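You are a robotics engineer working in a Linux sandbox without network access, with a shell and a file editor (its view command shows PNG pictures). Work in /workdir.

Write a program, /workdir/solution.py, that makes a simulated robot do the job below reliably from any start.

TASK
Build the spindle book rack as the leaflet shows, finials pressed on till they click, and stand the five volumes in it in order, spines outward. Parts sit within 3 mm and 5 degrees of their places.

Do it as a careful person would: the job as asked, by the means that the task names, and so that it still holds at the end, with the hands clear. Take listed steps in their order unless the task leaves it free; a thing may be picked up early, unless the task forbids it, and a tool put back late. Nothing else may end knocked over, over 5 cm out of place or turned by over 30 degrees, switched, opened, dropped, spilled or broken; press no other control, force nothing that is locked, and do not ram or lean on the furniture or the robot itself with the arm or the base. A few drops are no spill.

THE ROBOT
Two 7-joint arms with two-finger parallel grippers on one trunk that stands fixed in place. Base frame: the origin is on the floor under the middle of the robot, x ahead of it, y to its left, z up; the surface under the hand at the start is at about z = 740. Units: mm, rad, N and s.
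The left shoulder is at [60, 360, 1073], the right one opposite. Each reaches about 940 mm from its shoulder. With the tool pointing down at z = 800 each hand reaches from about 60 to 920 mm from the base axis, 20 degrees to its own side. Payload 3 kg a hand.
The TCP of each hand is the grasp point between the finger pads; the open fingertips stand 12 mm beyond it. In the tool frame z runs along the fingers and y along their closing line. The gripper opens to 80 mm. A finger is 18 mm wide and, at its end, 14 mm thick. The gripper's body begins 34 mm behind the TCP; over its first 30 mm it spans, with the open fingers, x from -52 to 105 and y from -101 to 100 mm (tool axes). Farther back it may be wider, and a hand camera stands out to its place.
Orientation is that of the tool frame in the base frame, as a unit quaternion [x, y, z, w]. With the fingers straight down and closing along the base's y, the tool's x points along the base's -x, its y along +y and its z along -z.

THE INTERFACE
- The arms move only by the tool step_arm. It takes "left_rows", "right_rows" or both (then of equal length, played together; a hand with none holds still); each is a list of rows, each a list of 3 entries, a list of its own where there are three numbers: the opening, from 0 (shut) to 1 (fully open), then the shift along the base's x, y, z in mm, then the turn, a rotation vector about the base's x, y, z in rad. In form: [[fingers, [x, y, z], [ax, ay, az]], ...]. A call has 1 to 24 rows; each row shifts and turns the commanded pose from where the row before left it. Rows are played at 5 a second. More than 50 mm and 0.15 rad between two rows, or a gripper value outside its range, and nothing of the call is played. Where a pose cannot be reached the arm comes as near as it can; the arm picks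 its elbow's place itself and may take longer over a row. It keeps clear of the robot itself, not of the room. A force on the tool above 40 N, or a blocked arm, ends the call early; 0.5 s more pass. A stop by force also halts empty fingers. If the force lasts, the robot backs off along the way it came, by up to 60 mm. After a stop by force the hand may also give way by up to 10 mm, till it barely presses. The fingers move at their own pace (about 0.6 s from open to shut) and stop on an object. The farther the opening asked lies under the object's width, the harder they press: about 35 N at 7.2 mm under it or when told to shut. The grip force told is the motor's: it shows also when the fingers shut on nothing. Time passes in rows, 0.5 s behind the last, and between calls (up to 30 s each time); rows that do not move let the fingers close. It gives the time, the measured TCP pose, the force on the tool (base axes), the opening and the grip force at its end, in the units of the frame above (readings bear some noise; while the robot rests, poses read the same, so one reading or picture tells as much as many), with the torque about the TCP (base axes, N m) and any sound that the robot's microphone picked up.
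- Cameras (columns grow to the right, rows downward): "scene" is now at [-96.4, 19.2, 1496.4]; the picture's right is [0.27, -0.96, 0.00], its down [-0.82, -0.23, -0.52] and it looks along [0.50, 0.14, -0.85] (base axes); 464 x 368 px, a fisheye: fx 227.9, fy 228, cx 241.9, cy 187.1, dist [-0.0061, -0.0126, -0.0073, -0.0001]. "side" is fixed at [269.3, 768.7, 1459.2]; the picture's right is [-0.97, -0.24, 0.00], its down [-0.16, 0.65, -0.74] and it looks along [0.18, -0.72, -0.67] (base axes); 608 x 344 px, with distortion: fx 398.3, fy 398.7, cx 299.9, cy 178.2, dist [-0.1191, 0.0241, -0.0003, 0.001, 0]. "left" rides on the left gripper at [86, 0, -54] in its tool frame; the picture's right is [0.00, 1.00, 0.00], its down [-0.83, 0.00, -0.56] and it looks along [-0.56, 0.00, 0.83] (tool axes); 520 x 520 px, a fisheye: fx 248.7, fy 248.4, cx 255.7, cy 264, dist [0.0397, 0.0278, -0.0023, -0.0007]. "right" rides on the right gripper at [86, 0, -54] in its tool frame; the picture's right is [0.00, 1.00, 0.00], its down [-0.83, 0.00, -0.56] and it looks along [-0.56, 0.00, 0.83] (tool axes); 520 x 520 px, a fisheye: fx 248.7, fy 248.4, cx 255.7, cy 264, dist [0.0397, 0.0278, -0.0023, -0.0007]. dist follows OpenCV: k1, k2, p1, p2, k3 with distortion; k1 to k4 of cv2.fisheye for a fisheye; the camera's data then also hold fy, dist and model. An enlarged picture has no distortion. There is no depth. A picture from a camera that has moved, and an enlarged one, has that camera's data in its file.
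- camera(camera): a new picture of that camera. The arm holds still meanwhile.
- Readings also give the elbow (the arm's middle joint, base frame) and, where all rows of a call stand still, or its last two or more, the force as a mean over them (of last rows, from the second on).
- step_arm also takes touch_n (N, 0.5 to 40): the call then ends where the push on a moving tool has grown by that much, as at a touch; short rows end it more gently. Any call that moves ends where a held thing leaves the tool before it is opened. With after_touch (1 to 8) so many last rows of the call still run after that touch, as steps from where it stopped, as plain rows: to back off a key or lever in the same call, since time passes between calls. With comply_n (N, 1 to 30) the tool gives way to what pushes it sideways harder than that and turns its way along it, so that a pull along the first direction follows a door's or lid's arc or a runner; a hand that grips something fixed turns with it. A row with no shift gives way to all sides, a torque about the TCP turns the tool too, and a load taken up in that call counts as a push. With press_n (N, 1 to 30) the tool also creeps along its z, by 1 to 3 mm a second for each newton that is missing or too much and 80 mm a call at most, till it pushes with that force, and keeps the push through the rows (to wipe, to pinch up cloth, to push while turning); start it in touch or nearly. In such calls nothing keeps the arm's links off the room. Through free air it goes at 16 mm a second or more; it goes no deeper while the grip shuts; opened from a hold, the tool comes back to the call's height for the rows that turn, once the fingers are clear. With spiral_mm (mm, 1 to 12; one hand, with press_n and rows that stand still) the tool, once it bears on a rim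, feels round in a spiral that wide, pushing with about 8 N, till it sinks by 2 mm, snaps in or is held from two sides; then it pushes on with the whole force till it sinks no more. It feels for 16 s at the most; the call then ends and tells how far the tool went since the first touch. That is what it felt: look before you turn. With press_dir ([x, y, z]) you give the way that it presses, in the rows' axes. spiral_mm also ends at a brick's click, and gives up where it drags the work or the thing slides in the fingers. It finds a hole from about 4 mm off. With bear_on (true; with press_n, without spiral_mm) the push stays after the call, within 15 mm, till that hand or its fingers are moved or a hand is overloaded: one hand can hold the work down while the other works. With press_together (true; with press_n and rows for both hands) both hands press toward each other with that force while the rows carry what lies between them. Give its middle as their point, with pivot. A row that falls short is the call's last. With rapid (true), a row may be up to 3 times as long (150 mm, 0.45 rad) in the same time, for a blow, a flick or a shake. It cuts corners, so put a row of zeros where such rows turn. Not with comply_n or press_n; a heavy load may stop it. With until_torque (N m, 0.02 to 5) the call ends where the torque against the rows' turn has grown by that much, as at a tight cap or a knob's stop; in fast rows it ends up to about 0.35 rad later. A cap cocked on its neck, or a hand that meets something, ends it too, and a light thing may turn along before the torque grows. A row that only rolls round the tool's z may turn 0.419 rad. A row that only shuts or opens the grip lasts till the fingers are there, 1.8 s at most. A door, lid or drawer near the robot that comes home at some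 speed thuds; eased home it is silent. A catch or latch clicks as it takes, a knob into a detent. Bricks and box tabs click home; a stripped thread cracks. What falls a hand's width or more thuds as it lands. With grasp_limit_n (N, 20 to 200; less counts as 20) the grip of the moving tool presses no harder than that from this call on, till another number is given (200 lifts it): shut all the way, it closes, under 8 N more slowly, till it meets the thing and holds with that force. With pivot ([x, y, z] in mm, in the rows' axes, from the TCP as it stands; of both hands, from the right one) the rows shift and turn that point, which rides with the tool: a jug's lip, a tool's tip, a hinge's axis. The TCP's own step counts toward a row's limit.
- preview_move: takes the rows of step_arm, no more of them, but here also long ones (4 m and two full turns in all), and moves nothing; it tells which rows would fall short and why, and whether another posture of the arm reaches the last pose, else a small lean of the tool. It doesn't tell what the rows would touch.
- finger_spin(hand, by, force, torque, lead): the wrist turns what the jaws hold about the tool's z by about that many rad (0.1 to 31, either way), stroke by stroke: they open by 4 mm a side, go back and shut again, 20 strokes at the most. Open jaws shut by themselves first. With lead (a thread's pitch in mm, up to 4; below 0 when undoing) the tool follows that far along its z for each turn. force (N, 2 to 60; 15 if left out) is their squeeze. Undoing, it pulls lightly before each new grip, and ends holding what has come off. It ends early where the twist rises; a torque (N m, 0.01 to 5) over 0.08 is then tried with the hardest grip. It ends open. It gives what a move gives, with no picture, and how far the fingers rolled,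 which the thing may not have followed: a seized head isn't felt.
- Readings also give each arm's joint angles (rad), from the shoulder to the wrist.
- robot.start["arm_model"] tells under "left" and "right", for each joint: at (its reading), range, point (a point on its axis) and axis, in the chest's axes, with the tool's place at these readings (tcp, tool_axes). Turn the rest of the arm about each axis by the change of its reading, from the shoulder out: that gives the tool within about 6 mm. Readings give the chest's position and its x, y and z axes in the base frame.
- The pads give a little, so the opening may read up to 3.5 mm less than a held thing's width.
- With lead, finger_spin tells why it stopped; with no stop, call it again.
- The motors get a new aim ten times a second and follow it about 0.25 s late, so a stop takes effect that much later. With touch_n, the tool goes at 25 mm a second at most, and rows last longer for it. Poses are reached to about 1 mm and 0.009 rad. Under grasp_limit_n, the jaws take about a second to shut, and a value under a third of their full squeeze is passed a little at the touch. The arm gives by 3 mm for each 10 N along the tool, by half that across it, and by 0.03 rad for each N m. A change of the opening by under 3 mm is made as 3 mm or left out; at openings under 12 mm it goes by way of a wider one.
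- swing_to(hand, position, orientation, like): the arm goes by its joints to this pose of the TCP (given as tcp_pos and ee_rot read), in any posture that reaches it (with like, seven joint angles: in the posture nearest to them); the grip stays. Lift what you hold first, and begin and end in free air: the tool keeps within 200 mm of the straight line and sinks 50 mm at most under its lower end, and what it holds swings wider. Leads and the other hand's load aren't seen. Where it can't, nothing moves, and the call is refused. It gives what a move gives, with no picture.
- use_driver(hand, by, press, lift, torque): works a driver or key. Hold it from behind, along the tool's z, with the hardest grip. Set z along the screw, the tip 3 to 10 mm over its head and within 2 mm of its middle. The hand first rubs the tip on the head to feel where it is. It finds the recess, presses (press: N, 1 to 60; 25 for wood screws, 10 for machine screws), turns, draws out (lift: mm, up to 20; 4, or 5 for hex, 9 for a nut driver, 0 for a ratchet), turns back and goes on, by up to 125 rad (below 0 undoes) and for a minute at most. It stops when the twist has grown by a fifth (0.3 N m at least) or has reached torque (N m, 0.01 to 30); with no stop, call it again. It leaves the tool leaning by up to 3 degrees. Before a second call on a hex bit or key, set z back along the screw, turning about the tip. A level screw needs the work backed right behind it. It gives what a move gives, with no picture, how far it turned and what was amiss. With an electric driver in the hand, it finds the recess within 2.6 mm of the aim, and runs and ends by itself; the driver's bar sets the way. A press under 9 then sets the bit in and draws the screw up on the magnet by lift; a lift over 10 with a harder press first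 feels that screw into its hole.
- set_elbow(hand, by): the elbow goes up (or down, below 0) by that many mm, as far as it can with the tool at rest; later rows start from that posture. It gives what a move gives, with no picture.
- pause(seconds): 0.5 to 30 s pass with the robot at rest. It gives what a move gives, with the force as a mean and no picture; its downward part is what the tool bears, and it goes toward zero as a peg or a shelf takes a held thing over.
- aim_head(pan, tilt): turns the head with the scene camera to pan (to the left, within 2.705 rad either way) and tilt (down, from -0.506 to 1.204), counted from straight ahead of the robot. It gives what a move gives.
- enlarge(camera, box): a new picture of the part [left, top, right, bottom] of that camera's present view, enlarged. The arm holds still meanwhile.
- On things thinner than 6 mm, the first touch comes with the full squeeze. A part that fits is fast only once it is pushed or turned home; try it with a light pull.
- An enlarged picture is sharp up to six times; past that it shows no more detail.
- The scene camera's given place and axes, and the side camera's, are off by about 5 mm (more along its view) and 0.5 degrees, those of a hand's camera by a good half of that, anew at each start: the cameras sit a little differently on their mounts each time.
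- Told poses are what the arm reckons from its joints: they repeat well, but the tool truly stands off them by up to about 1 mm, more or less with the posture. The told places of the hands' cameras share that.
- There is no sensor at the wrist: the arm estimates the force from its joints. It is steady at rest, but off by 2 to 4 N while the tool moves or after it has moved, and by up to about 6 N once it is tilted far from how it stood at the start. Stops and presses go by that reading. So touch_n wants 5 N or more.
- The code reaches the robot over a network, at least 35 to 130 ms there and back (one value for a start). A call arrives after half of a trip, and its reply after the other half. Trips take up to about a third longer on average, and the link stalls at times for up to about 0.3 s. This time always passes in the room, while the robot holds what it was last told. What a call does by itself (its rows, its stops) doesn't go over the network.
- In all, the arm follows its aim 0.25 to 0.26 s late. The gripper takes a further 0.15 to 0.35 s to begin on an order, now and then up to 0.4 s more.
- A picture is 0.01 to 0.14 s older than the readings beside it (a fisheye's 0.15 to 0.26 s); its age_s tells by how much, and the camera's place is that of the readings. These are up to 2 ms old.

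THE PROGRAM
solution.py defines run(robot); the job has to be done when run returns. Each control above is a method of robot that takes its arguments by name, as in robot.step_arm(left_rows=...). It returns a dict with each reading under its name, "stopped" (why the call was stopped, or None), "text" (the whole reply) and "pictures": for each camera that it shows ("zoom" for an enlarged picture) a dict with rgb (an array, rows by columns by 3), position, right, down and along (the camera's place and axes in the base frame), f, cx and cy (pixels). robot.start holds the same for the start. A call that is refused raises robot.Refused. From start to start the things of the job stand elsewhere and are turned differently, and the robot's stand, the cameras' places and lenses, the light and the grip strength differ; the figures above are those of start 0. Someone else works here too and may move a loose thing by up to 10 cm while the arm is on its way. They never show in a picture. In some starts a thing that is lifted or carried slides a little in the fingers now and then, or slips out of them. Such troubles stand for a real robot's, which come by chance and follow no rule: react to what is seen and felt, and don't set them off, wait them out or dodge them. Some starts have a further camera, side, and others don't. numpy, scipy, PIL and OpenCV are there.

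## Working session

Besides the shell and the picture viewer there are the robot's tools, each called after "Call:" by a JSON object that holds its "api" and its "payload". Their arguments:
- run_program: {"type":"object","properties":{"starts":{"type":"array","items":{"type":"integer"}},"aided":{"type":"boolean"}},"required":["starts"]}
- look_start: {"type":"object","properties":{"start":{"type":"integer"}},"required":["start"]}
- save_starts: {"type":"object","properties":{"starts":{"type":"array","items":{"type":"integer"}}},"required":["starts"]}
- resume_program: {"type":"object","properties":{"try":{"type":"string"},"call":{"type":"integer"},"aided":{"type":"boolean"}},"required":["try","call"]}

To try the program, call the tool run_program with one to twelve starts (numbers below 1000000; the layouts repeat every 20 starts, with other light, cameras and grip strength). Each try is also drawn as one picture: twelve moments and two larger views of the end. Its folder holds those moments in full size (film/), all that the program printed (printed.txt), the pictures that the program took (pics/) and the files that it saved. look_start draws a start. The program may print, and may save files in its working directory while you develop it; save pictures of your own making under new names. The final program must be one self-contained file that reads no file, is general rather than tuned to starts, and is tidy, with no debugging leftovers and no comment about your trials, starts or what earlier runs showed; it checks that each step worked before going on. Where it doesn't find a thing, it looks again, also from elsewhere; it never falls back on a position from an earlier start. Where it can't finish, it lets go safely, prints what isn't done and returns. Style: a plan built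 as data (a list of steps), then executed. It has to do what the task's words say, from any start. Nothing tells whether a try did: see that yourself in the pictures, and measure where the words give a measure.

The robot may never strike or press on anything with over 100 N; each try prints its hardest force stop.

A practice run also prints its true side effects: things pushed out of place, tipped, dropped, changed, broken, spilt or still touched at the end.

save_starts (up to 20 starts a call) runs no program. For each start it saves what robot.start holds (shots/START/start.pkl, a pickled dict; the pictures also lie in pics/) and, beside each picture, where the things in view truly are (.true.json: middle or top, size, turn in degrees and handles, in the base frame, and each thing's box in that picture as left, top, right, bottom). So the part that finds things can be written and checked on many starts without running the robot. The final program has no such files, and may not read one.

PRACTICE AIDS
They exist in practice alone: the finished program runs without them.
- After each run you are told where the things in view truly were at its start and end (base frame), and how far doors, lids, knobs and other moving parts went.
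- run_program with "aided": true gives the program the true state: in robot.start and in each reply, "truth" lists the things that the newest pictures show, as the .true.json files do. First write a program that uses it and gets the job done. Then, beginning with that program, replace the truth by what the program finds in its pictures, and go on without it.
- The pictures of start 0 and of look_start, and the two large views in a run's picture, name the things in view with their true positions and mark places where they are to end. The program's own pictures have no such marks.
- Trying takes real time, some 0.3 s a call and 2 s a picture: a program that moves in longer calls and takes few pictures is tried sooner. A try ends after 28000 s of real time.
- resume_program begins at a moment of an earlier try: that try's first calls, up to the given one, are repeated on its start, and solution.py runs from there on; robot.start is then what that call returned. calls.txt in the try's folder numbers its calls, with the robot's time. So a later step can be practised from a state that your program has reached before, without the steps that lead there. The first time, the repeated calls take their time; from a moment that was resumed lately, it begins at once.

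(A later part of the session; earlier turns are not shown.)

```bash
cd /workdir && cat dev/src/10_* dev/src/20_* dev/src/25_*
```

```text
import contextlib
import copy
import itertools
from dataclasses import dataclass

import cv2
import numpy as np
from scipy import fft
from scipy.spatial import KDTree
from scipy.spatial.transform import Rotation

# ---------------------------------------------------------------- geometry
# Poses are 4 x 4 matrices in the base frame, lengths are mm, named angles are degrees.

X, Y, Z = np.eye(3)


def frame(position=(0, 0, 0), rotation=np.eye(3)):
    pose = np.eye(4)
    pose[:3, :3], pose[:3, 3] = rotation, position
    return pose


def shift(x=0.0, y=0.0, z=0.0):
    return frame((x, y, z))


def spin(rotvec):
    return Rotation.from_rotvec(rotvec).as_matrix()


def rotvec(rotation):
    return Rotation.from_matrix(rotation).as_rotvec()


def turn(axis, degrees):
    return frame(rotation=spin(axis * np.radians(degrees)))


def flat(x, y, z, yaw=0.0):
    return shift(x, y, z) @ turn(Z, yaw)


def nudge(six):
    """The small motion with these three shifts (mm) and three turns (rad)."""
    return frame(six[:3], spin(six[3:]))


def inverse(pose):
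    return frame(-pose[:3, :3].T @ pose[:3, 3], pose[:3, :3].T)


def apply(pose, points):
    return np.asarray(points, float) @ pose[:3, :3].T + pose[:3, 3]


def where(pose):
    return pose[:3, 3].copy()


def heading(pose):
    return np.degrees(np.arctan2(pose[1, 0], pose[0, 0]))


def wrap(degrees, period=360.0):
    return (degrees + period / 2) % period - period / 2


def length(vectors):
    return np.linalg.norm(vectors, axis=-1)


def unit(vectors):
    return vectors / np.maximum(length(vectors), 1e-9)[..., None]


def distance(a, b):
    return float(length(where(a) - where(b)))


def angle(a, b):
    return float(np.degrees(length(rotvec(a[:3, :3].T @ b[:3, :3]))))


DOWN = turn(Y, 180)


def pointing(position, yaw=0.0, tilt=0.0):
    """A tool pose with the fingers down; a tilt over 0 raises the camera, one under 0 lowers it."""
    return shift(*position) @ turn(Z, yaw) @ turn(Y, tilt) @ DOWN


class Boxes:
    """A set of solid boxes."""

    def __init__(self, poses=(), halves=()):
        self.poses = np.reshape(poses, (-1, 4, 4))
        self.halves = np.reshape(halves, (-1, 3))

    @classmethod
    def spanning(cls, *spans):
        """Each span is (x0, x1, y0, y1, z0, z1)."""
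        spans = np.reshape(np.array(spans, float), (-1, 3, 2))
        return cls([frame(s.mean(1)) for s in spans], np.abs(np.diff(spans))[..., 0] / 2)

    def at(self, pose):
        return Boxes(pose @ self.poses, self.halves)

    def grown(self, by):
        return Boxes(self.poses, self.halves + by)

    def __add__(self, other):
        return Boxes(np.concatenate([self.poses, other.poses]), np.concatenate([self.halves, other.halves]))

    def __getitem__(self, some):
        return Boxes(self.poses[some], self.halves[some])

    def corners(self):
        signs = np.array(list(itertools.product((-1, 1), repeat=3)))
        return ((signs * self.halves[:, None]) @ self.poses[:, :3, :3].swapaxes(1, 2)
                + self.poses[:, None, :3, 3]).reshape(-1, 3)

    def middle(self):
        return (self.corners().min(0) + self.corners().max(0)) / 2

    def lowest(self, poses):
        """For each pose of this set, the height of its lowest corner."""
        return (poses[..., 2, :3] @ self.corners().T).min(-1) + poses[..., 2, 3]

    def local(self, points):
        return np.einsum("...bi,bij->...bj", points[..., None, :] - self.poses[:, :3, 3], self.poses[:, :3, :3])

    def distances(self, points):
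        """From each point to each box."""
        return length(np.maximum(np.abs(self.local(points)) - self.halves, 0))

    def hide(self, points, eye):
        """Which of the points lie behind a box, seen from eye."""
        start = self.local(eye)
        ray = self.local(points) - start
        ray[np.abs(ray) < 1e-9] = 1e-9
        a, b = (-self.halves - start) / ray, (self.halves - start) / ray
        enter, leave = np.minimum(a, b).max(-1), np.maximum(a, b).min(-1)
        return ((enter < leave) & (enter < 1) & (leave > 0)).any(-1)

    def gaps(self, poses, others, cap=40.0):
        """For each pose of this set, its least gap to the others (under 0: they overlap)."""
        poses = np.reshape(poses, (-1, 4, 4))
        least = np.full(len(poses), cap)
        mine = poses[:, None] @ self.poses
        rough = others.distances(mine[..., :3, 3]) - length(self.halves)[:, None]
        k, i, j = np.nonzero(rough < cap)
        a, b = mine[k, i, :3, :3].swapaxes(1, 2), others.poses[j, :3, :3].swapaxes(1, 2)
        crossed = np.cross(a[:, :, None], b[:, None]).reshape(-1, 9, 3)
        axes = np.concatenate([a, b, unit(crossed) * (length(crossed) > 1e-3)[..., None]], 1)
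        apart = np.abs(np.einsum("nai,ni->na", axes, mine[k, i, :3, 3] - others.poses[j, :3, 3]))
        for box_axes, halves in ((a, self.halves[i]), (b, others.halves[j])):
            apart -= np.einsum("nab,nb->na", np.abs(axes @ box_axes.swapaxes(1, 2)), halves)
        apart[length(axes) < 0.5] = -np.inf
        np.minimum.at(least, k, apart.max(1, initial=-np.inf))
        return least


# ---------------------------------------------------------------- shapes
# An edge is six vectors: a point, the way along it, the way out, the normals of the two faces that meet there,
# and how the colour inside is expected to differ from that outside (brightness, redness, yellowness).

DARK, BRIGHT, EITHER = (-1, 0, 0), (1, 0, 0), (0, 0, 0)
MAHOGANY, BEECH, BRASS, SLATE = (0.1, 2, 0), (0.3, 1.5, 2), (0, 0.2, 0.6), (-0.5, -1, -1.5)


def edge(point, along, out, first, second, contrast):
    return np.array([point, along, out, first, second, contrast], float)


def moved(edges, pose):
    edges = np.array(edges, float).reshape(-1, 6, 3)
    edges[:, :5] = edges[:, :5] @ pose[:3, :3].T
    edges[:, 0] += where(pose)
    return edges


def oblong(half_x, half_y, x=0.0, y=0.0):
    return np.array([(1, 1), (-1, 1), (-1, -1), (1, -1)]) * (half_x, half_y) + (x, y)


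def circle(radius, x=0.0, y=0.0, sides=16):
    angles = np.arange(sides) * 2 * np.pi / sides
    return np.c_[np.cos(angles), np.sin(angles)] * radius / np.cos(np.pi / sides) + (x, y)


def stations(start, end, step):
    count = max(1, round(float(length(end - start)) / step))
    return start + np.outer(np.arange(count) + 0.5, end - start) / count


def sides(corners, z, step):
    """Points round a level, counter-clockwise outline, each with the way along and the way out."""
    corners = np.c_[corners, np.full(len(corners), z)]
    for start, end in zip(corners, np.roll(corners, -1, 0)):
        along = unit(end - start)
        for point in stations(start, end, step):
            yield point, along, np.cross(along, Z)


def patch(corners, z, contrast, step=7.0):
    """The edges of a patch on a face that looks up."""
    return [edge(point, along, out, Z, Z, contrast) for point, along, out in sides(corners, z, step)]


def prism(corners, low, high, contrast, step=7.0, fewest=3):
    edges = [edge(point, along, out + cap, cap, out, contrast)
             for z, cap in ((low, -Z), (high, Z)) for point, along, out in sides(corners, z, step)]
    outs = [out for _, _, out in sides(corners, 0, np.inf)]
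    for corner, before, after in zip(corners, np.roll(outs, 1, 0), outs):
        edges += [edge(point, Z, before + after, before, after, contrast)
                  for point in stations(np.r_[corner, low], np.r_[corner, high], min(step, (high - low) / fewest))]
    return edges


def rims(profile, contrast):
    """The sharp rings of a turned body; its profile is a list of (height, radius) from the foot up."""
    profile = np.array([(profile[0][0], 0), *profile, (profile[-1][0], 0)], float)
    slopes = unit(np.diff(profile, axis=0))
    edges = []
    for (z, radius), below, above in zip(profile[1:-1], slopes, slopes[1:]):
        if below @ above < 0.8 and below[0] * above[1] < below[1] * above[0] and radius > 2:
            for point, along, out in sides(circle(radius), z, np.inf):
                first, second = below[0] * out - below[1] * Z, above[0] * out - above[1] * Z
                edges.append(edge(point, along, first + second, first, second, contrast))
    return edges


def contour(profile, contrast, eye):
    """The outline of a turned body as it is seen from eye."""
    heights, radii = np.transpose(profile)
    z = np.arange(heights[0] + 0.3, heights[-1] - 0.1, 0.1)
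    radius = np.interp(z, heights, radii)
    slope = np.gradient(radius, z)
    cosine = (radius + slope * (eye[2] - z)) / max(np.hypot(*eye[:2]), 1e-6)
    z, radius, slope, cosine = (values[np.abs(cosine) < 0.995, None] for values in (z, radius, slope, cosine))
    toward = unit(eye * (1, 1, 0))
    edges = []
    for side in (-1, 1):
        radial = cosine * toward + side * np.sqrt(1 - cosine ** 2) * np.cross(Z, toward)
        points, outs = radius * radial + z * Z, radial - slope * Z
        walked = np.cumsum(length(np.cross(np.diff(points, axis=0, prepend=points[:1]), unit(eye))))
        some = np.unique(walked // min(2.5, np.ptp(heights) / 10), return_index=True)[1]
        points, outs = points[some], outs[some]
        edges.append(np.stack([points, unit(np.cross(outs, eye - points)), outs, eye - points, points - eye,
                               np.tile(contrast, (len(some), 1))], 1))
    return np.concatenate(edges)


class Shape:
    """What a thing looks like and the room it takes, in its own frame."""

    def __init__(self, boxes, edges=(), turned=(), cores=None):
        self.boxes = boxes
        self.cores = boxes.grown(-2.5) if cores is None else cores
        self.edges = moved(edges, np.eye(4))
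        self.turned = list(turned)

    @classmethod
    def lathed(cls, boxes, *pieces):
        """Each piece is a profile and its contrast."""
        heights, radii = np.concatenate([profile for profile, _ in pieces]).T
        levels = np.linspace(heights[0], heights[-1], 6)
        spans = [(-r, r, -r, r, z0, z1) for z0, z1 in zip(levels, levels[1:])
                 for r in [0.65 * np.interp(np.linspace(z0, z1), heights, radii).min()]]
        return cls(boxes, [e for piece in pieces for e in rims(*piece)], [(np.eye(4), *piece) for piece in pieces],
                   Boxes.spanning(*spans).grown(-0.2))

    def at(self, pose):
        return Shape(self.boxes.at(pose), moved(self.edges, pose),
                     [(pose @ axis, *piece) for axis, *piece in self.turned], self.cores.at(pose))

    def __add__(self, other):
        return Shape(self.boxes + other.boxes, np.concatenate([self.edges, other.edges]),
                     self.turned + other.turned, self.cores + other.cores)

    @staticmethod
    def joined(shapes):
        """Several shapes as one, without the edges where they touch."""
        whole = Shape(Boxes())
        for shape in shapes:
            others = sum((other.boxes for other in shapes if other is not shape), Boxes())
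            free = others.distances(shape.edges[:, 0]).min(1, initial=9) > 1.2
            whole += Shape(shape.boxes, shape.edges[free], shape.turned, shape.cores)
        return whole

    def outline(self, eye):
        """The edges that show from eye. Creases, where the thing lies on both sides, have no known contrast."""
        edges = np.concatenate([self.edges] + [moved(contour(*piece, apply(inverse(axis), eye)), axis)
                                               for axis, *piece in self.turned])
        facing = np.einsum("nfi,ni->nf", unit(edges[:, 3:5]), unit(eye - edges[:, 0])) > 0.03
        crease = facing.all(1) & (edges[:, 3] != edges[:, 4]).any(1)
        edges[crease, 5] = EITHER
        edges = edges[facing.any(1) & ~(crease & ((edges[:, 3] * edges[:, 4]).sum(1) > 0.8))]
        return edges[~self.cores.hide(edges[:, 0], eye)]


# ---------------------------------------------------------------- the parts
# A part's frame has its origin in the middle of its foot, z up, and x across the way it is gripped (along it for a
# rail). The base's x runs to the right and its y to the back, seen from its label.

TABLE = 740.0
POSTS = [(-101.5, 56), (101.5, 56), (-101.5, -56), (101.5, -56)]
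SLOTS = [(u, -8) for u in (-58.8, -19.6, 19.6, 58.8)]
COVERS = {"red": (0, 1, -0.1), "blue": (0, -0.6, -0.8), "yellow": (0, 0.3, 0.95), "green": (0, -0.9, 0.4),
          "purple": (0, 0.35, -0.95)}

BASE = Shape(
    Boxes.spanning((-124, 124, -78, 78, 0, 15), (-118.5, 118.5, -72.5, 72.5, 15, 34)),
    prism(oblong(118.5, 72.6), 15.5, 34, MAHOGANY, 9)
    + [e for post in POSTS for e in patch(circle(6.1, *post), 33.2, DARK)]
    + [e for slot in SLOTS for e in patch(oblong(6.45, 45.4, *slot), 33.2, DARK)])

SPINDLE = Shape.lathed(
    Boxes.spanning((-6, 6, -6, 6, 0, 14), (-9, 9, -9, 9, 14, 72), (-4, 4, -4, 4, 72, 96)),
    ([(0, 4.9), (1.2, 5.9), (14, 5.9)], (0.5, 0, 1)),
    ([(14, 8.7), (20, 8.9), (24.5, 6.8), (36, 8.4), (56, 6.9), (62, 8.8), (71.8, 8.8)], MAHOGANY),
    ([(71.8, 3.9), (94, 3.9), (96, 2.8)], (0.3, 0.7, 1.5)))

FINIAL = Shape.lathed(
    Boxes.spanning((-9, 9, -9, 9, 0, 13), (-10, 10, -10, 10, 13, 29.5)),
    ([(0, 9), (11.3, 9), (13.3, 7.05), (17.3, 9.3), (18.1, 9.7), (19.1, 10), (20.1, 10.1), (21.8, 10), (23, 9.7),
      (24, 9.4), (25, 8.9), (25.9, 8.3), (26.7, 7.3), (27.4, 5.9), (28.2, 3.2), (29.4, 0.1)], BRASS))
BALL = shift(z=20.1)  # where the finial is widest
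ON_ITS_SIDE = shift(-14.6, 0, 9) @ turn(Y, 87)
PIN = Shape.lathed(Boxes(), ([(0.5, 3.9), (8, 3.9), (10, 2.8)], (0, 0.7, 1.5)))  # as far as it stands over the rails


def divider_shape():
    angles = np.radians(np.linspace(0, 90, 5))
    corner = np.c_[np.cos(angles), np.sin(angles)] * 18 + (26.8, 57.8)
    outline = np.r_[[(-44.8, 0.2), (44.8, 0.2)], corner, corner[::-1] * (-1, 1)]
    shape = Shape(Boxes.spanning((-45, 45, 0, 76, -6, 6)), prism(outline, -5.9, 5.9, (0.3, 2, 0), 9, 8),
                  cores=Boxes.spanning((-43, 43, 2, 62, -4.5, 4.5), (-32, 32, 2, 74, -4.5, 4.5)))
    return shape.at(frame(rotation=np.array([Y, Z, X]).T))


def rail_shape(hole, laps):
    """A rail with a hole that far to either side. laps gives, for each halved end, the heights that it spans."""
    low, high = (side * (hole - 9 if side in laps else hole + 9.1) for side in (-1, 1))
    edges = prism(oblong((high - low) / 2, 9.1, (high + low) / 2), 0, 14, BEECH)
    spans = [(low, high, -9, 9, 0, 14)]
    for side, (foot, top) in laps.items():
        edges = [e for e in edges if side * e[0, 0] < hole - 9.1 or not foot <= e[0, 2] <= top]
        edges += [e for e in prism(oblong(9.1, 9.1, side * hole), foot, top, BEECH, 6) if side * e[0, 0] > hole - 9]
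        spans.append((side * (hole - 12), side * (hole + 9), -9, 9, foot, top))
    for side in (-1, 1):
        edges += patch(circle(4.3, side * hole, 0, 12), laps.get(side, (0, 14))[1] - 0.3, DARK)
    return Shape(Boxes.spanning(*spans), edges, cores=Boxes.spanning(*spans).grown(-1.5))


def book_shape(cover):
    """A volume. Its few edges that run across are set closer, as they alone tell how far back it stands."""
    coarse, fine = (prism(oblong(11.8, 50), 0, 142, np.multiply(cover, 1.5) + (-0.3, 0, 0), step)
                    + patch(oblong(9.95, 47.7, 0, 0.6), 139, BRIGHT, 0.7 * step) for step in (12, 2.2))
    edges = [e for e in coarse if abs(e[1, 0]) < 0.5]
    edges += [e for e in fine if abs(e[1, 0]) > 0.5 and abs(e[0, 0]) < 9.5 and e[0, 1] < 49.9 and e[0, 2] < 141]
    return Shape(Boxes.spanning((-12, 12, -50, 50, 0, 142)), edges, cores=Boxes.spanning((-10, 10, -48, 48, 2, 136)))


def holder_shape(half_x, half_y, height):
    return Shape(Boxes.spanning((-half_x, half_x, -half_y, half_y, 0, height)),
                 prism(oblong(half_x, half_y), 0, height, SLATE, 12))


def pad_shape(side):
    """The dark pad of a finger, in the tool's frame with the jaws shut."""
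    edges = [edge((9, side * y, 10.2), Y, Z, X, Z, DARK) for y in np.linspace(1.5, 8.5, 5)]
    edges += [edge((9, side * 9.5, z), Z, side * Y, X, X, DARK) for z in np.linspace(-3, 9, 7)]
    edges += [edge((-9, side * y, -4.65), Y, -Z, -Z, -X, DARK) for y in np.linspace(1, 6, 4)]
    return Shape(Boxes(), edges)


DIVIDER, BOOK = divider_shape(), book_shape((0, 0, 0))
LONG_RAIL, SHORT_RAIL = rail_shape(101.5, {-1: (0, 7), 1: (0, 7)}), rail_shape(56, {1: (7, 14)})
PADS = {side: pad_shape(side) for side in (-1, 1)}

# The leaflet's frame lies in the middle of its foot, with x to the back. It leans, it is known by its drawing of the
# rack from above, and it stands before a wall.
LEAFLET = Shape(
    Boxes.spanning((-213, 213, 0, 312, -100, 0)),
    patch(oblong(54.6, 33.7, 100.3, 48.4), 0, DARK)
    + [e for k in range(-2, 3) for e in patch(oblong(4.3, 20.3, 100.3 + 17.3 * k, 45.2), 0, BRIGHT, 10)],
).at(turn(Y, 11) @ frame(rotation=np.array([-Y, Z, -X]).T))
WALL = Shape(Boxes.spanning((0, 600, -430, 1500, 0, 1500)),
             [edge((0, y, 0), Y, -X, Z, Z, (0, -1, -2)) for y in np.linspace(-370, -250, 25)]).at(shift(97.5))


@dataclass(eq=False)
class Grip:
    """A way to hold a part: the tool's pose in the part's frame, and the width between the jaws."""
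    pose: np.ndarray
    width: float
    cost: float = 0.0  # how much worse than the best way it is


@dataclass(eq=False)
class Kind:
    """What is known of one kind of part. Heights count from its seat in the rack."""
    shape: Shape
    period: float  # the turn about z after which it looks the same
    grips: list
    mouth: float  # the height at which it begins to enter
    releases: tuple  # heights at which it may be let go
    leans: tuple  # how it may lie after a fall, in degrees about y
    stages: list  # poses on the table, with grips to bring it there: the grips above, or those of the stage before, go on

    def __post_init__(self):
        self.rest, grips = self.stages[0]
        self.stages[0] = self.rest, self.grips + grips

    def turns(self):
        return np.array([turn(Z, yaw) for yaw in np.arange(0, 360, self.period)])


def top_grips(width, height, yaws, tilts, offsets=(0,), cost=0.0):
    """Grips from above; a tilted hand holds higher, as one corner of its fingers reaches lower."""
    return [Grip(pointing((offset, 0, height + abs(tilt) / 15), yaw, tilt), width, cost + abs(tilt) / 10 + abs(offset) / 25)
            for yaw in yaws for tilt in tilts for offset in offsets]


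def low_grips(rest, width, spots, yaws, tilts, cost=0.0):
    """Grips on a part in this rest, over spots of the table, with the fingertips just off it. The first tilt is best."""
    return [Grip(inverse(rest) @ pointing((*spot[:2], 14.5 + min(abs(tilt) / 12, 2)), yaw, tilt), width,
                 cost + abs(tilt - tilts[0]) / 15) for spot in spots for yaw in yaws for tilt in tilts]


def finial_grips(tilts):
    """Grips on a lying finial from all sides: on its ball, keeping off the collar, or from its ball to its foot."""
    grips, centre = [], where(ON_ITS_SIDE @ BALL)
    for skew in np.linspace(-45, 45, 13):
        along = turn(Z, skew)[:3, 0]
        grips += low_grips(ON_ITS_SIDE, 20, [centre + along * abs(skew) / 9], (skew, skew + 180), tilts, abs(skew) / 10)
        ball, foot = centre + 9.7 * along, where(ON_ITS_SIDE) - 9 * np.sign(skew) * Y
        grips += low_grips(ON_ITS_SIDE, round((ball - foot) @ along), [(ball + foot) / 2], (skew - 90, skew + 90), tilts, 4)
    return grips


TILTS = (0, -15, -30, 15)
UPRIGHT = np.eye(4)
FLAT_DIVIDER, DIVIDER_ON_EDGE = shift(-38, 0, 6) @ turn(Y, 90), shift(0, 38, 45) @ turn(X, 90)
LYING_SPINDLE = shift(-48, 0, 8.9) @ turn(Y, 90)
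KINDS = {
    "divider": Kind(
        DIVIDER, 180, top_grips(12, 65, [90], TILTS) + top_grips(12, 70, [90], TILTS, cost=1), 16, (1, 5), (0, 16, 35, 55, 74, 90),
        [(UPRIGHT, [Grip(pointing((0, np.sign(tilt) * 29, 60), 90, tilt), 12, 4) for tilt in (45, -45)]),
         (DIVIDER_ON_EDGE, low_grips(FLAT_DIVIDER, 76, [(0, 0)], (90, -90), (48, 54, 42, -35))),
         (FLAT_DIVIDER, low_grips(FLAT_DIVIDER, 76, [(0, 0), (0, 20), (0, -20)], (90, -90), (0, -20, 20)))]),
    "spindle": Kind(
        SPINDLE, 15, top_grips(8, 87, [0], TILTS) + top_grips(8, 94, [0], TILTS, cost=1), 14, (1, 4, 7),
        (0, 22, 42, 60, 76, 90, 105, 122, 140),
        [(UPRIGHT, low_grips(LYING_SPINDLE, 17.6, [(21, 0)], [0], (48, 54, 42), 3)
          + low_grips(LYING_SPINDLE, 17.6, [(21, 0)], [180], [-35], 4)),
         (LYING_SPINDLE, low_grips(LYING_SPINDLE, 17.6, [(-31, 0), (19, 0)], (0, 180), (0, -20, -35, 20, 35, 50)))]),
    "long rail": Kind(
        LONG_RAIL, 180, top_grips(18, 14.5, [0], (0, -15, 15), (0, -30, 30)), 24, (1, 6, 12), (0, 8, 16, 26),
        [(UPRIGHT, top_grips(18, 14.5, [0], (0, -25, 25), (-55, 55, -80, 80)))]),
    "short rail": Kind(
        SHORT_RAIL, 360, top_grips(18, 14.5, [0, 180], (0, -15, 15), (0, -20, 20)), 17, (1, 6, 11), (0, 10, 22, 36),
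        [(UPRIGHT, top_grips(18, 14.5, [0, 180], (0, -25, 25), (-38, 38, -54, 54)))]),
    "finial": Kind(
        FINIAL, 15, low_grips(ON_ITS_SIDE, 20, [where(ON_ITS_SIDE @ BALL)], [0], (48, 54, 42)), 10, (0,), (87, 0),
        [(ON_ITS_SIDE, finial_grips((0, -15, -25, -35, 22)))]),
    **{colour + " volume": Kind(
        book_shape(cover), 360, top_grips(24, 136, [90, -90], TILTS) + top_grips(24, 141, [90, -90], TILTS, cost=1.5), 60, (1,),
        (0, 12, -12, 25, -25), [(UPRIGHT, [])]) for colour, cover in COVERS.items()},
}

# Each holder with what it holds, and where.
HOLDERS = {
    "divider": (holder_shape(94.7, 55.7, 13.5), DIVIDER, [shift(x, 0, 6) for x in (-72, -24, 24, 72)]),
    "spindle": (holder_shape(95, 21.7, 17.5), SPINDLE, [shift(x, 0, 8) for x in (-75, -25, 25, 75)]),
    "volume": (holder_shape(87.8, 126.9, 15), BOOK,
               [shift(x, y, 6) for x, y in ((-66, 68), (0, 68), (66, 68), (-33, -68), (33, -68))]),
}


@dataclass(eq=False)
class Seat:
    """A place in the rack, in the base's frame, and the kind of part that belongs there."""
    name: str
    part: str
    pose: np.ndarray

    def holds(self, error):
        """Whether a part sits right that is seen to be off its place by this error."""
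        middle = KINDS[self.part].shape.boxes.middle()
        return error is not None and length(apply(error, middle) - middle) < 2.8 and angle(error, np.eye(4)) < 4.5


CORNERS = ["back left", "back right", "front left", "front right"]
DIVIDER_SEATS = [Seat(f"divider {k + 1}", "divider", shift(*slot, 18)) for k, slot in enumerate(SLOTS)]
SPINDLE_SEATS = [Seat(f"{corner} spindle", "spindle", shift(*post, 20)) for corner, post in zip(CORNERS, POSTS)]
RAIL_SEATS = [Seat("back rail", "long rail", shift(0, 56, 92)),
              Seat("left rail", "short rail", flat(-101.5, 0, 92, 90)),
              Seat("right rail", "short rail", flat(101.5, 0, 92, 90))]
FINIAL_SEATS = [Seat(f"{corner} finial", "finial", shift(*post, 106)) for corner, post in zip(CORNERS, POSTS)]
VOLUME_SEATS = [Seat(f"volume {k + 1}", colour + " volume", shift(39.2 * (k - 2), -7.3, 34))
                for k, colour in enumerate(COVERS)]
SEATS = DIVIDER_SEATS + SPINDLE_SEATS + RAIL_SEATS + FINIAL_SEATS + VOLUME_SEATS
```

```bash
cd /workdir && cat dev/src/30_* dev/src/32_* dev/src/34_* dev/src/40_* dev/src/45_*
```

```text
# ---------------------------------------------------------------- pictures

def camera_pose(picture):
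    axes = np.array([picture["right"], picture["down"], picture["along"]]).T
    return frame(picture["position"], Rotation.from_matrix(axes).as_matrix())


def pixels(lens, local):
    """Where points, given in the camera's own frame, show in a picture with this lens."""
    x, y, z = np.moveaxis(local, -1, 0)
    if lens.get("model") == "fisheye":
        radius = np.maximum(np.hypot(x, y), 1e-9)
        theta = np.arctan2(radius, z)
        scale = theta * np.polyval([*lens["dist"][::-1], 1], theta ** 2) / radius
    else:
        scale = 1 / np.maximum(z, 1e-3)
    return np.stack([lens["cx"] + lens["f"] * x * scale, lens["cy"] + lens.get("fy", lens["f"]) * y * scale], -1)


class View:
    """A hand's picture as brightness, redness and yellowness (all logarithmic), with its camera."""

    def __init__(self, picture, tool, mount, blinds):
        self.lens, self.tool, self.blinds = picture, tool, blinds
        self.enlarged = picture.get("model") != "fisheye"
        self.set_mount(mount)
        r, g, b = np.moveaxis(np.log(cv2.GaussianBlur(picture["rgb"].astype(np.float32), (0, 0), 0.7) + 6), -1, 0)
        self.colours = np.dstack([(r + g + b) / 3, r - g, g - b])

    def set_mount(self, mount):
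        self.pose = self.tool @ mount
        self.eye = where(self.pose)

    def project(self, points):
        return pixels(self.lens, apply(inverse(self.pose), points))

    def covers(self, points, border=3):
        local = apply(inverse(self.pose), points)
        height, width = self.colours.shape[:2]
        u, v = np.moveaxis(pixels(self.lens, local), -1, 0)
        inside = (u > border) & (u < width - 1 - border) & (v > border) & (v < height - 1 - border)
        return inside & (local[..., 2] > 0.45 * length(local))

    def shows(self, points, screens=Boxes()):
        return self.covers(points) & ~(self.blinds + screens).hide(points, self.eye)

    def colour(self, points):
        """The colours at a list or a grid of points."""
        return self.sample(self.project(points))

    def sample(self, spots):
        grid = spots.reshape(len(spots), -1, 2).astype(np.float32)
        found = cv2.remap(self.colours, grid, None, cv2.INTER_LINEAR, borderMode=cv2.BORDER_REPLICATE)
        return found.reshape(*spots.shape[:-1], 3)


def edge_steps(view, spots, normals, contrasts, reach, keep=6):
    """The strongest steps in colour across each edge: how far out they lie (pixels) and their weights."""
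    half = int(np.clip(reach.max(), 6, 70))
    offsets = np.arange(-half - 2, half + 3)
    line = spots[:, None] + offsets[:, None] * normals[:, None]
    along = normals[:, None, ::-1] * (1, -1)
    colours = np.mean([view.sample(line + aside * along) for aside in (-2, 0, 2)], 0)
    steps = colours[:, :-2] - colours[:, 2:]
    size = length(steps * (1, 2, 2))
    known = contrasts.any(1)[:, None]
    score = np.where(known, np.maximum(np.einsum("nki,ni->nk", steps, contrasts), 0) + 0.25 * size, 0.6 * size)
    before, peak, after = score[:, :-2], score[:, 1:-1], score[:, 2:]
    places = offsets[2:-2] + np.clip(0.5 * (before - after) / np.minimum(before - 2 * peak + after, -1e-6), -0.5, 0.5)
    weights = peak ** 2 / (peak ** 2 + 0.09 ** 2) * (0.6 + 0.4 * np.minimum(peak / 0.4, 1))
    weights *= (peak >= before) & (peak > after) & (np.abs(places) < reach[:, None])
    order = np.argsort(-weights, 1)[:, :keep]
    return np.take_along_axis(places, order, 1), np.take_along_axis(weights, order, 1)


def gather(staging, guess, spread):
    """For every edge that shows: how the unknowns move it, the steps found near it, and how big a mm is there."""
    sightings = staging(guess * spread)
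    nudged = [staging((guess + 0.01 * e) * spread) for e in np.eye(len(spread))]
    found = []
    for k, (view, shape, pose, screens) in enumerate(sightings):
        edges = shape.outline(where(inverse(pose)))
        local = moved(edges, pose)
        points = apply(view.pose, local[:, 0])
        shown = view.covers(points) & ~screens.hide(points, view.eye)
        shown &= length(np.cross(local[:, 1], unit(local[:, 0]))) > 0.25
        if shown.sum() >= 4:
            edges, local = edges[shown], local[shown]
            spots = pixels(view.lens, local[:, 0])
            normals = unit(pixels(view.lens, local[:, 0] + 0.1 * local[:, 1]) - spots)[:, ::-1] * (1, -1)
            outward = pixels(view.lens, local[:, 0] + 0.1 * local[:, 2]) - spots
            normals *= np.where((normals * outward).sum(1) < 0, -1, 1)[:, None]
            slopes = np.stack([((pixels(view.lens, apply(other[k][2], edges[:, 0])) - spots) * normals).sum(1) * 100
                               for other in nudged], 1)
            found.append((view, spots, normals, edges[:, 5], slopes, view.lens["f"] / length(local[:, 0])))
    return found


def adjust(staging, spread):
    """The unknowns that best lay the staged shapes' edges on the pictures, and the share of the edges that are then
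    met. staging(unknowns) lists (view, shape, its pose in the camera's frame, what may hide it);
    spread tells how far each unknown is likely to lie from 0."""
    guess, support = np.zeros(len(spread)), 0.0
    for width, tries in ((1.0, 700), (0.25, 60)):
        found = gather(staging, guess, spread)
        if not found:
            break
        steps = [edge_steps(view, spots, normals, contrasts, 2.6 * width * length(slopes) + 4)
                 for view, spots, normals, contrasts, slopes, _ in found]
        places, weights = (np.concatenate(part).astype(np.float32) for part in zip(*steps))
        contrasts, slopes, scales = (np.concatenate([f[k] for f in found]) for k in (3, 4, 5))
        fine = np.maximum(0.7, 0.3 * scales)
        trust = min(0.5, 40 * len(found) / len(places))

        def meet(changes, blur):
            misses = places - (changes @ slopes.T).astype(np.float32)[..., None]
            return misses, weights * np.exp(-0.5 * (misses / blur[:, None].astype(np.float32)) ** 2)

        def merit(changes, blur):
            met = meet(changes, blur)[1].max(-1)
            return trust * np.log(met + 0.15).sum(1) - 0.5 * ((guess + changes) ** 2).sum(1)

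        changes = np.random.default_rng(0).normal(0, width, (tries, len(spread))) * (np.arange(tries) > 0)[:, None]
        rough = np.hypot(fine, 0.2 * width * length(slopes))
        changes = changes[np.argsort(-merit(changes, rough))[:8]]
        for share in (1, 1, 0.7, 0.7, 0.45, 0.45, 0.25, 0.25, 0.1, 0.1, 0, 0, 0):
            blur = fine + share * (rough - fine)
            misses, met = meet(changes, blur)
            met = trust * met / (met.sum(-1, keepdims=True) + 0.15) / blur[:, None] ** 2
            system = np.einsum("sn,ni,nj->sij", met.sum(-1), slopes, slopes, optimize=True) + np.eye(len(spread))
            changes += np.linalg.solve(system, ((met * misses).sum(-1) @ slopes - guess - changes)[..., None])[..., 0]
        change = changes[np.argmax(merit(changes, fine))]
        guess = guess + change
        known = contrasts.any(1)
        support = float(meet(change[None], 2 * fine)[1].max(-1)[0, known].sum() / max(known.sum(), 12))
    return guess * spread, support


SEEN, GLIMPSED = 0.55, 0.4  # the support from which on a shape counts as found, and as being where it should be


@dataclass
class Match:
    """A pose for a shape, and the share of its edges that the pictures bear out."""
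    pose: np.ndarray
    support: float


def best(matches):
    return max(matches, key=lambda match: match.support, default=Match(np.eye(4), 0.0))


def ranked(matches):
    return sorted(matches, key=lambda match: -match.support)


def fit(shape, pose, views, spread, screens=Boxes()):
    """Moves a shape onto what the views show. spread holds its doubt: mm along, and degrees about, its own axes."""
    spread = np.r_[spread[:3], np.radians(spread[3:])]
    free = np.eye(6)[spread > 0]
    cameras = [(view, inverse(view.pose) @ pose, view.blinds + screens) for view in views]

    def staging(unknowns):
        change = nudge(unknowns @ free)
        return [(view, shape, seen @ change, hiding) for view, seen, hiding in cameras]

    unknowns, support = adjust(staging, spread[spread > 0])
    return Match(pose @ nudge(unknowns @ free), support)


def refit(shape, pose, views, spread, starts, screens=Boxes()):
    """Fits a shape that is most likely still at this pose, but may have moved: about as far as one of the starts."""
    steady = fit(shape, pose, views, np.minimum(spread, (0.8, 0.8, 0.8, 0.4, 0.4, 0.4)), screens)
    shifted = max((fit(shape, pose @ start, views, spread, screens) for start in starts),
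                  key=lambda match: match.support - (distance(match.pose, pose) + angle(match.pose, pose) / 2) / 200)
    return shifted if shifted.support > steady.support + 0.04 else steady


def layers(shape):
    """A shape's outline as it shows from above, sorted into level layers of one contrast each."""
    edges = [e for e in shape.outline(np.array([1.0, 1.0, 1e4])) if e[5].any() and abs(e[1, 2]) < 0.8]
    for axis, profile, contrast in shape.turned:
        if axis[2, 2] > 0.9 and profile[-1][0] - profile[0][0] > 20:
            heights, radii = np.transpose(profile)
            for z in np.arange(heights[0] + 4, heights[-1], 12):
                edges += list(moved(patch(circle(np.interp(z, heights, radii), sides=8), z, contrast, 99), axis))
    groups = {}
    for e in edges:
        groups.setdefault((round(e[0, 2] / 6), *e[5]), []).append(e)
    return [np.array(group) for group in groups.values() if len(group) >= 0.04 * len(edges)]


def slope_field(views, points, contrast):
    """How a colour rises over a level grid of points, as complex numbers up to size 1, averaged over the views."""
    total, weights = 0, 0.1
    for view in views:
        level = (view.colour(points) @ contrast).astype(np.float32)
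        slope = (cv2.Sobel(level, cv2.CV_32F, 0, 1) + 1j * cv2.Sobel(level, cv2.CV_32F, 1, 0)) / 4
        some = points[::3, ::3]
        weight = view.shows(some) * (350 / length(some - view.eye)) ** 2
        weight = cv2.resize(weight, level.shape[::-1])
        total, weights = total + weight * slope / np.hypot(np.abs(slope), 0.2), weights + weight
    return total / weights


def scan(shape, views, low, high, period=360.0, count=6, foot=TABLE, cell=3.0):
    """The likeliest upright poses of a shape between the corners low and high, best first."""
    groups = layers(shape)
    radius = max(length(group[:, 0, :2]).max() for group in groups)
    origin = np.subtract(low[:2], radius)
    size = [cv2.getOptimalDFTSize(int((high[k] - low[k] + 2 * radius) / cell) + 1) for k in (0, 1)]
    grid = origin + cell * np.moveaxis(np.indices(size), 0, -1)
    spectra = [fft.fft2(slope_field(views, np.dstack([grid, np.full(size, foot + group[:, 0, 2].mean())]),
                                    group[0, 5]).astype(np.complex64)) for group in groups]
    yaws = np.arange(0, period, min(20, np.degrees(1.8 * cell / radius)))
    top, top_yaw = np.full(size, -1.0), np.zeros(size)
    for yaw in yaws:
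        product = 0
        for group, spectrum in zip(groups, spectra):
            edges = moved(group, turn(Z, yaw))
            template = np.zeros(size, np.complex64)
            np.add.at(template, tuple(np.round(edges[:, 0, :2] / cell).astype(int).T), -unit(edges[:, 2, :2]) @ (1, 1j))
            product = product + spectrum * fft.fft2(template).conj()
        score = fft.ifft2(product).real / sum(map(len, groups))
        top_yaw[score > top] = yaw
        top = np.maximum(top, score)
    top[((grid < low[:2]) | (grid > high[:2])).any(-1)] = -1
    found = []
    for _ in range(count):
        peak = np.unravel_index(np.argmax(top), size)
        found.append(Match(flat(*grid[peak], foot, top_yaw[peak]), float(top[peak])))
        top[length(grid - grid[peak]) < 15] = -1
    return found


# ---------------------------------------------------------------- the arms

PALM = Boxes.spanning(
    (-20, 20, -101, 101, -112, -34),
    (-52, 32, -18, 18, -100, -46),
    (30, 84, -6, 6, -102, -68),
    (-45, 45, -97, 97, -160, -112),
) + Boxes([shift(92, 0, -68) @ turn(Y, -34)], [(12.5, 17, 12.5)])


FINGER = (Boxes.spanning((-9, 9, 0, 14.5, -7, 12), (-10.5, 10.5, 12, 27.5, -34, -23))
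          + Boxes([shift(0, 16.4, -18.4) @ turn(X, 38)], [(10, 5.5, 10.2)]))


def fingers(gap):
    return FINGER.at(shift(y=gap / 2)) + FINGER.at(turn(Z, 180) @ shift(y=gap / 2))


class Kinematics:
    """The joints of one arm, for finding out beforehand which poses it can take."""

    def __init__(self, model, chest):
        self.zero = np.array(model["at"])
        self.low, self.high = np.array(model["range"]).T
        self.points = np.array(model["point"]) + chest
        self.axes = unit(np.array(model["axis"]))
        self.twists = np.zeros((7, 4, 4))
        self.twists[:, :3, :3] = np.cross(np.eye(3), self.axes[:, None])
        self.twists[:, :3, 3] = np.cross(self.points, self.axes)
        self.tool = frame(np.array(model["tcp"]) + chest,
                          Rotation.from_matrix(np.array(model["tool_axes"]).T).as_matrix())
        self.shoulder = self.points[0]
        self.rest = np.array([0.0, 0.3, 0.0, 1.9, 0.0, 0.94, 0.0])
        self.side = float(np.sign(self.shoulder[1]))

    def forward(self, angles):
        """Tool poses, and a point on and the direction of each joint's axis."""
        turns = (angles - self.zero).T[..., None, None]
        twists = self.twists[:, None]
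        joints = np.eye(4) + np.sin(turns) * twists + (1 - np.cos(turns)) * (twists @ twists)
        links = np.stack(list(itertools.accumulate(joints, np.matmul)), 1)
        points = (links[..., :3, :3] @ self.points[..., None])[..., 0] + links[..., :3, 3]
        return links[:, -1] @ self.tool, points, (links[..., :3, :3] @ self.axes[..., None])[..., 0]

    def split(self, poses):
        """Each pose's bearing from the shoulder, its yaw within the wrist's range, and its lean."""
        offset = poses[..., :3, 3] - self.shoulder
        bearing = np.degrees(np.arctan2(offset[..., 1], offset[..., 0]))
        upright = poses[..., :3, :3] @ DOWN[:3, :3].T
        yaw = np.degrees(np.arctan2(upright[..., 1, 0] - upright[..., 0, 1], upright[..., 0, 0] + upright[..., 1, 1]))
        middle = bearing + self.side * np.degrees(self.low[6] + self.high[6]) / 2
        yaw = middle + wrap(yaw - middle)
        return bearing, yaw, rotvec(spin(np.multiply.outer(-np.radians(yaw), Z)) @ upright)

    def solve(self, poses):
        """Joint angles with the elbow up, and how far they stay from their limits (under 0: out of reach)."""
        poses = np.reshape(poses, (-1, 4, 4))
        bearing, yaw, _ = self.split(poses)
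        angles = np.tile(self.rest, (len(poses), 1))
        angles[:, 0] = -self.side * np.radians(bearing)
        angles[:, 6] = self.side * np.radians(yaw - bearing)
        weights = np.array([1, 1, 0.35, 1, 1, 1, 1])
        for step in range(30):
            tool, points, axes = self.forward(angles)
            error = np.concatenate([(poses[:, :3, 3] - tool[:, :3, 3]) / 300,
                                    np.cross(tool[:, :3, :3], poses[:, :3, :3], axis=1).sum(2) / 2], 1)
            jacobian = np.concatenate([np.cross(axes, tool[:, None, :3, 3] - points) / 300, axes], 2).swapaxes(1, 2)
            pull = np.zeros_like(angles)
            if step < 20:
                pull[:, 2], pull[:, 4] = -0.4 * angles[:, 2], -0.08 * angles[:, 4]
            weighted = jacobian * weights
            system = weighted @ jacobian.swapaxes(1, 2) + 0.002 * np.eye(6)
            wanted = np.linalg.solve(system, error[..., None] - jacobian @ pull[..., None])
            change = pull + (weighted.swapaxes(1, 2) @ wanted)[..., 0]
            change *= np.minimum(1, 0.4 / np.maximum(np.abs(change).max(1, keepdims=True), 1e-9))
            angles = np.clip(angles + change, self.low, self.high)
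            angles[:, 3] = np.maximum(angles[:, 3], 0.62)
        spare = np.minimum(angles - self.low, self.high - angles)
        spare[:, 3] = np.minimum(spare[:, 3], angles[:, 3] - 0.62)
        return angles, np.where(length(error) < 0.005, spare.min(1), -1.0)

    def link_gaps(self, angles, obstacles):
        """The least gap between the arm's links, taken as balls, and the obstacles."""
        tool, points, axes = self.forward(angles)
        elbow, wrist, back = points[:, 3], points[:, 5], -tool[:, :3, 2]
        balls = [(tool[:, :3, 3] + 185 * back, 52), (tool[:, :3, 3] + 225 * back, 52), (wrist, 62),
                 (wrist + 60 * axes[:, 5], 55), (wrist - 60 * axes[:, 5], 55)]
        balls += [(wrist + share * (elbow - wrist), 85) for share in (0.25, 0.5, 0.75, 1.0)]
        return np.min([obstacles.distances(centre).min(1, initial=999) - radius for centre, radius in balls], 0)

    def between(self, start, goal, step=25.0):
        """Poses from start (left out) to goal. The wrist goes straight but for a bend round the shoulder."""
        wrist = shift(z=-207)
        _, yaws, leans = self.split(np.array([start, goal]))
        points = np.linspace(where(start @ wrist), where(goal @ wrist), 100) - self.shoulder
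        radii = length(points[:, :2])
        points[:, :2] *= np.maximum(1, min(370, radii[0], radii[-1]) / radii)[:, None]
        walked = np.cumsum(length(np.diff(points, axis=0, prepend=points[:1])) + 1e-6)
        yawing, leaning = np.radians(yaws[1] - yaws[0]), length(leans[1] - leans[0])
        count = int(max(walked[-1] + 230 * leaning, 280 * np.hypot(yawing, leaning)) / step) + 1
        return [flat(*[np.interp(share * walked[-1], walked, values) for values in (points + self.shoulder).T],
                     yaws[0] + share * (yaws[1] - yaws[0]))
                @ frame(rotation=spin(leans[0] + share * (leans[1] - leans[0]))) @ DOWN @ inverse(wrist)
                for share in np.arange(1, count + 1) / count]


class Trouble(Exception):
    """A step did not go as planned."""


class Hand:
    """One arm with its gripper and camera."""

    def __init__(self, robot, name):
        self.robot, self.name = robot, name
        self.kinematics = Kinematics(robot.start["arm_model"][name], np.array(robot.start["chest position"]))
        self.side = self.kinematics.side
        self.home = pointing((160, 720 * self.side, 1020), 75 * self.side)
        self.other_arm = Boxes.spanning((-115, 480, -104, 104, 1000, 1550), (-80, 80, -80, 80, 700, 1000)).at(
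            flat(60, -360 * self.side, 0, -60 * self.side))  # when it is parked
        self.read(robot.start)
        self.opening = min(self.gap, 80.0)
        self.lens = robot.start["pictures"][name]
        self.mount = inverse(self.pose) @ camera_pose(self.lens)  # the camera's pose in the tool's frame
        self.clicks = 0  # how many it has heard
        self.setbacks = []  # tool poses at which it came to grief, each with how much to shun it
        self.clearance = 2.0  # the least gap to other things that a plan may leave
        self.load = None  # the thing in the jaws
        self.held = None  # its pose in the tool's frame
        self.width = 0.0  # of what the jaws were last shut on
        self.source = None  # the way back to where it was taken

    def read(self, reply):
        self.reply = reply
        self.pose = frame(reply[self.name + "_tcp_pos"], Rotation.from_quat(reply[self.name + "_ee_rot"]).as_matrix())
        self.gap = reply[self.name + "_finger_gap"]
        self.force = np.array(reply[self.name + "_contact_force"])
        self.angles = np.array(reply[self.name + "_joint angles"])

    def rows(self, poses):
        """The rows that lead through these poses, counted from where the tool truly is."""
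        return {self.name + "_rows": [
            [self.opening / 80, (where(b) - where(a)).tolist(), rotvec(b[:3, :3] @ a[:3, :3].T).tolist()]
            for a, b in zip([self.pose, *poses], poses)]}

    def reaches(self, poses):
        """Whether the robot itself expects to get through these poses."""
        some = poses[::-(len(poses) // 24 + 1)][::-1]
        return "fall short" not in self.robot.preview_move(**self.rows(some))["text"]

    def play(self, poses, **options):
        """Goes through the poses, one a row. Gives the reason for a stop, if there was one."""
        for first in range(0, len(poses), 24):
            some = poses[first:first + 24]
            self.read(self.robot.step_arm(**self.rows(some), **options))
            self.clicks += any(sound in str(self.reply.get("heard")) for sound in ("snap", "click"))
            if self.reply["stopped"]:
                return self.reply["stopped"]
            if "out of reach" in self.reply["text"] and distance(self.pose, some[-1]) + angle(self.pose, some[-1]) > 4:
                self.give_up(poses[-1], f"the {self.name} arm does not reach that far")
        return None

    def give_up(self, pose, reason, cost=np.inf):
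        self.setbacks.append((pose, cost))
        raise Trouble(reason)

    def line(self, goal, step=25.0, **options):
        return self.play(self.kinematics.between(self.pose, goal, step) + [goal], **options)

    def feel_to(self, goal, step, force, slack):
        """Goes toward goal until a touch, and gives whether it got within slack of it."""
        return not self.line(goal, step, touch_n=force) or distance(self.pose, goal) < slack

    def rise(self, by, step=15.0):
        return self.line(shift(z=by) @ self.pose, step)

    def set_fingers(self, opening, **options):
        self.opening = float(np.clip(opening, 0, 80))
        self.play([self.pose], **options)

    def posture(self):
        """The joint angles that the planning counts on for the present pose."""
        return self.kinematics.solve(self.pose)[0][0]

    def strays(self):
        return abs(self.angles - self.posture())[2] > 0.5

    def lift_elbow(self):
        self.read(self.robot.set_elbow(hand=self.name, by=400))

    def swing_back(self):
        """Takes the posture that is counted on; meanwhile the tool leaves its place a little."""
        with contextlib.suppress(self.robot.Refused):
            self.read(self.robot.swing_to(hand=self.name, position=where(self.pose).tolist(), like=self.posture().tolist(),
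                                          orientation=self.reply[self.name + "_ee_rot"]))

    def body(self):
        """The room that the hand takes, with its load, in the tool's frame."""
        body = PALM + fingers(max(self.gap, self.opening))
        return body + self.load.kind.shape.boxes.at(self.held) if self.load else body

    def upright_at(self, position):
        """A pose at or near this position that points down as steeply as the arm's reach allows."""
        poses = np.array([pointing(position + ahead * X, 0, tilt)
                          for ahead in (0, 40, -40, 80, -80, 160, -160) for tilt in (0, -10, -20, -30)])
        return poses[np.argmax(self.kinematics.solve(poses)[1] > 0.15)]

    def look(self, points=None):
        """A new view, enlarged to these points if there are any. It also shows how the load sits."""
        self.read(self.robot.pause(seconds=0.5))  # pictures lag, so the arm must have come to rest
        if points is None:
            picture = self.robot.camera(camera=self.name)["pictures"][self.name]
        else:
            spots = pixels(self.lens, apply(inverse(self.pose @ self.mount), points))
            size = self.lens["rgb"].shape[1::-1]
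            middle, half = (spots.max(0) + spots.min(0)) / 2, np.maximum(np.ptp(spots, axis=0) / 2, 40)
            low = np.clip(middle - half, 0, np.subtract(size, 80))
            box = [*low, *np.clip(middle + half, low + 80, size)]
            picture = self.robot.enlarge(camera=self.name, box=[float(v) for v in box])["pictures"]["zoom"]
        view = View(picture, self.pose, self.mount, (PALM[:1].grown(-1) + fingers(self.gap).grown(0.5)).at(self.pose))
        if self.load:
            self.measure_load(view)
            view.blinds += self.load.kind.shape.boxes.grown(1).at(self.load.pose)
        return view

    def load_pose(self):
        return self.pose @ self.held

    def grips(self):
        return -3.5 < self.gap - self.width < 2

    def measure_load(self, view):
        """Finds how the load sits in the jaws: it may have slid along them and turned about their closing line."""
        shape = self.load.kind.shape
        if shape is FINIAL:
            pivot, spread = self.held @ BALL, (3, 0.7, 2, 2.5, 6, 0)
            starts = [turn(Y, swing) for swing in (0, -15, 15)]
        else:
            pivot, spread = np.eye(4), (1.5, 0.3, 2.5, 0.3, 2, 0.3)
            starts = [shift(*-slide * self.pose[2, :3] * (1, 0, 1)) for slide in (0, 6, 12, 18)]
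            starts += [turn(Y, swing) for swing in (-6, 6)]
        before = self.pose @ pivot
        found = refit(shape.at(inverse(pivot) @ self.held), before, [view], spread, starts)
        change = inverse(before) @ found.pose
        if shape is FINIAL:  # only its size tells how far it is from the camera, and not well
            change[0, 3] *= abs(change[0, 3] - 1) > 3
        if found.support > GLIMPSED and (view.enlarged or shape is not FINIAL):
            self.held = pivot @ change @ inverse(pivot) @ self.held
        self.load.pose = self.load_pose()
```

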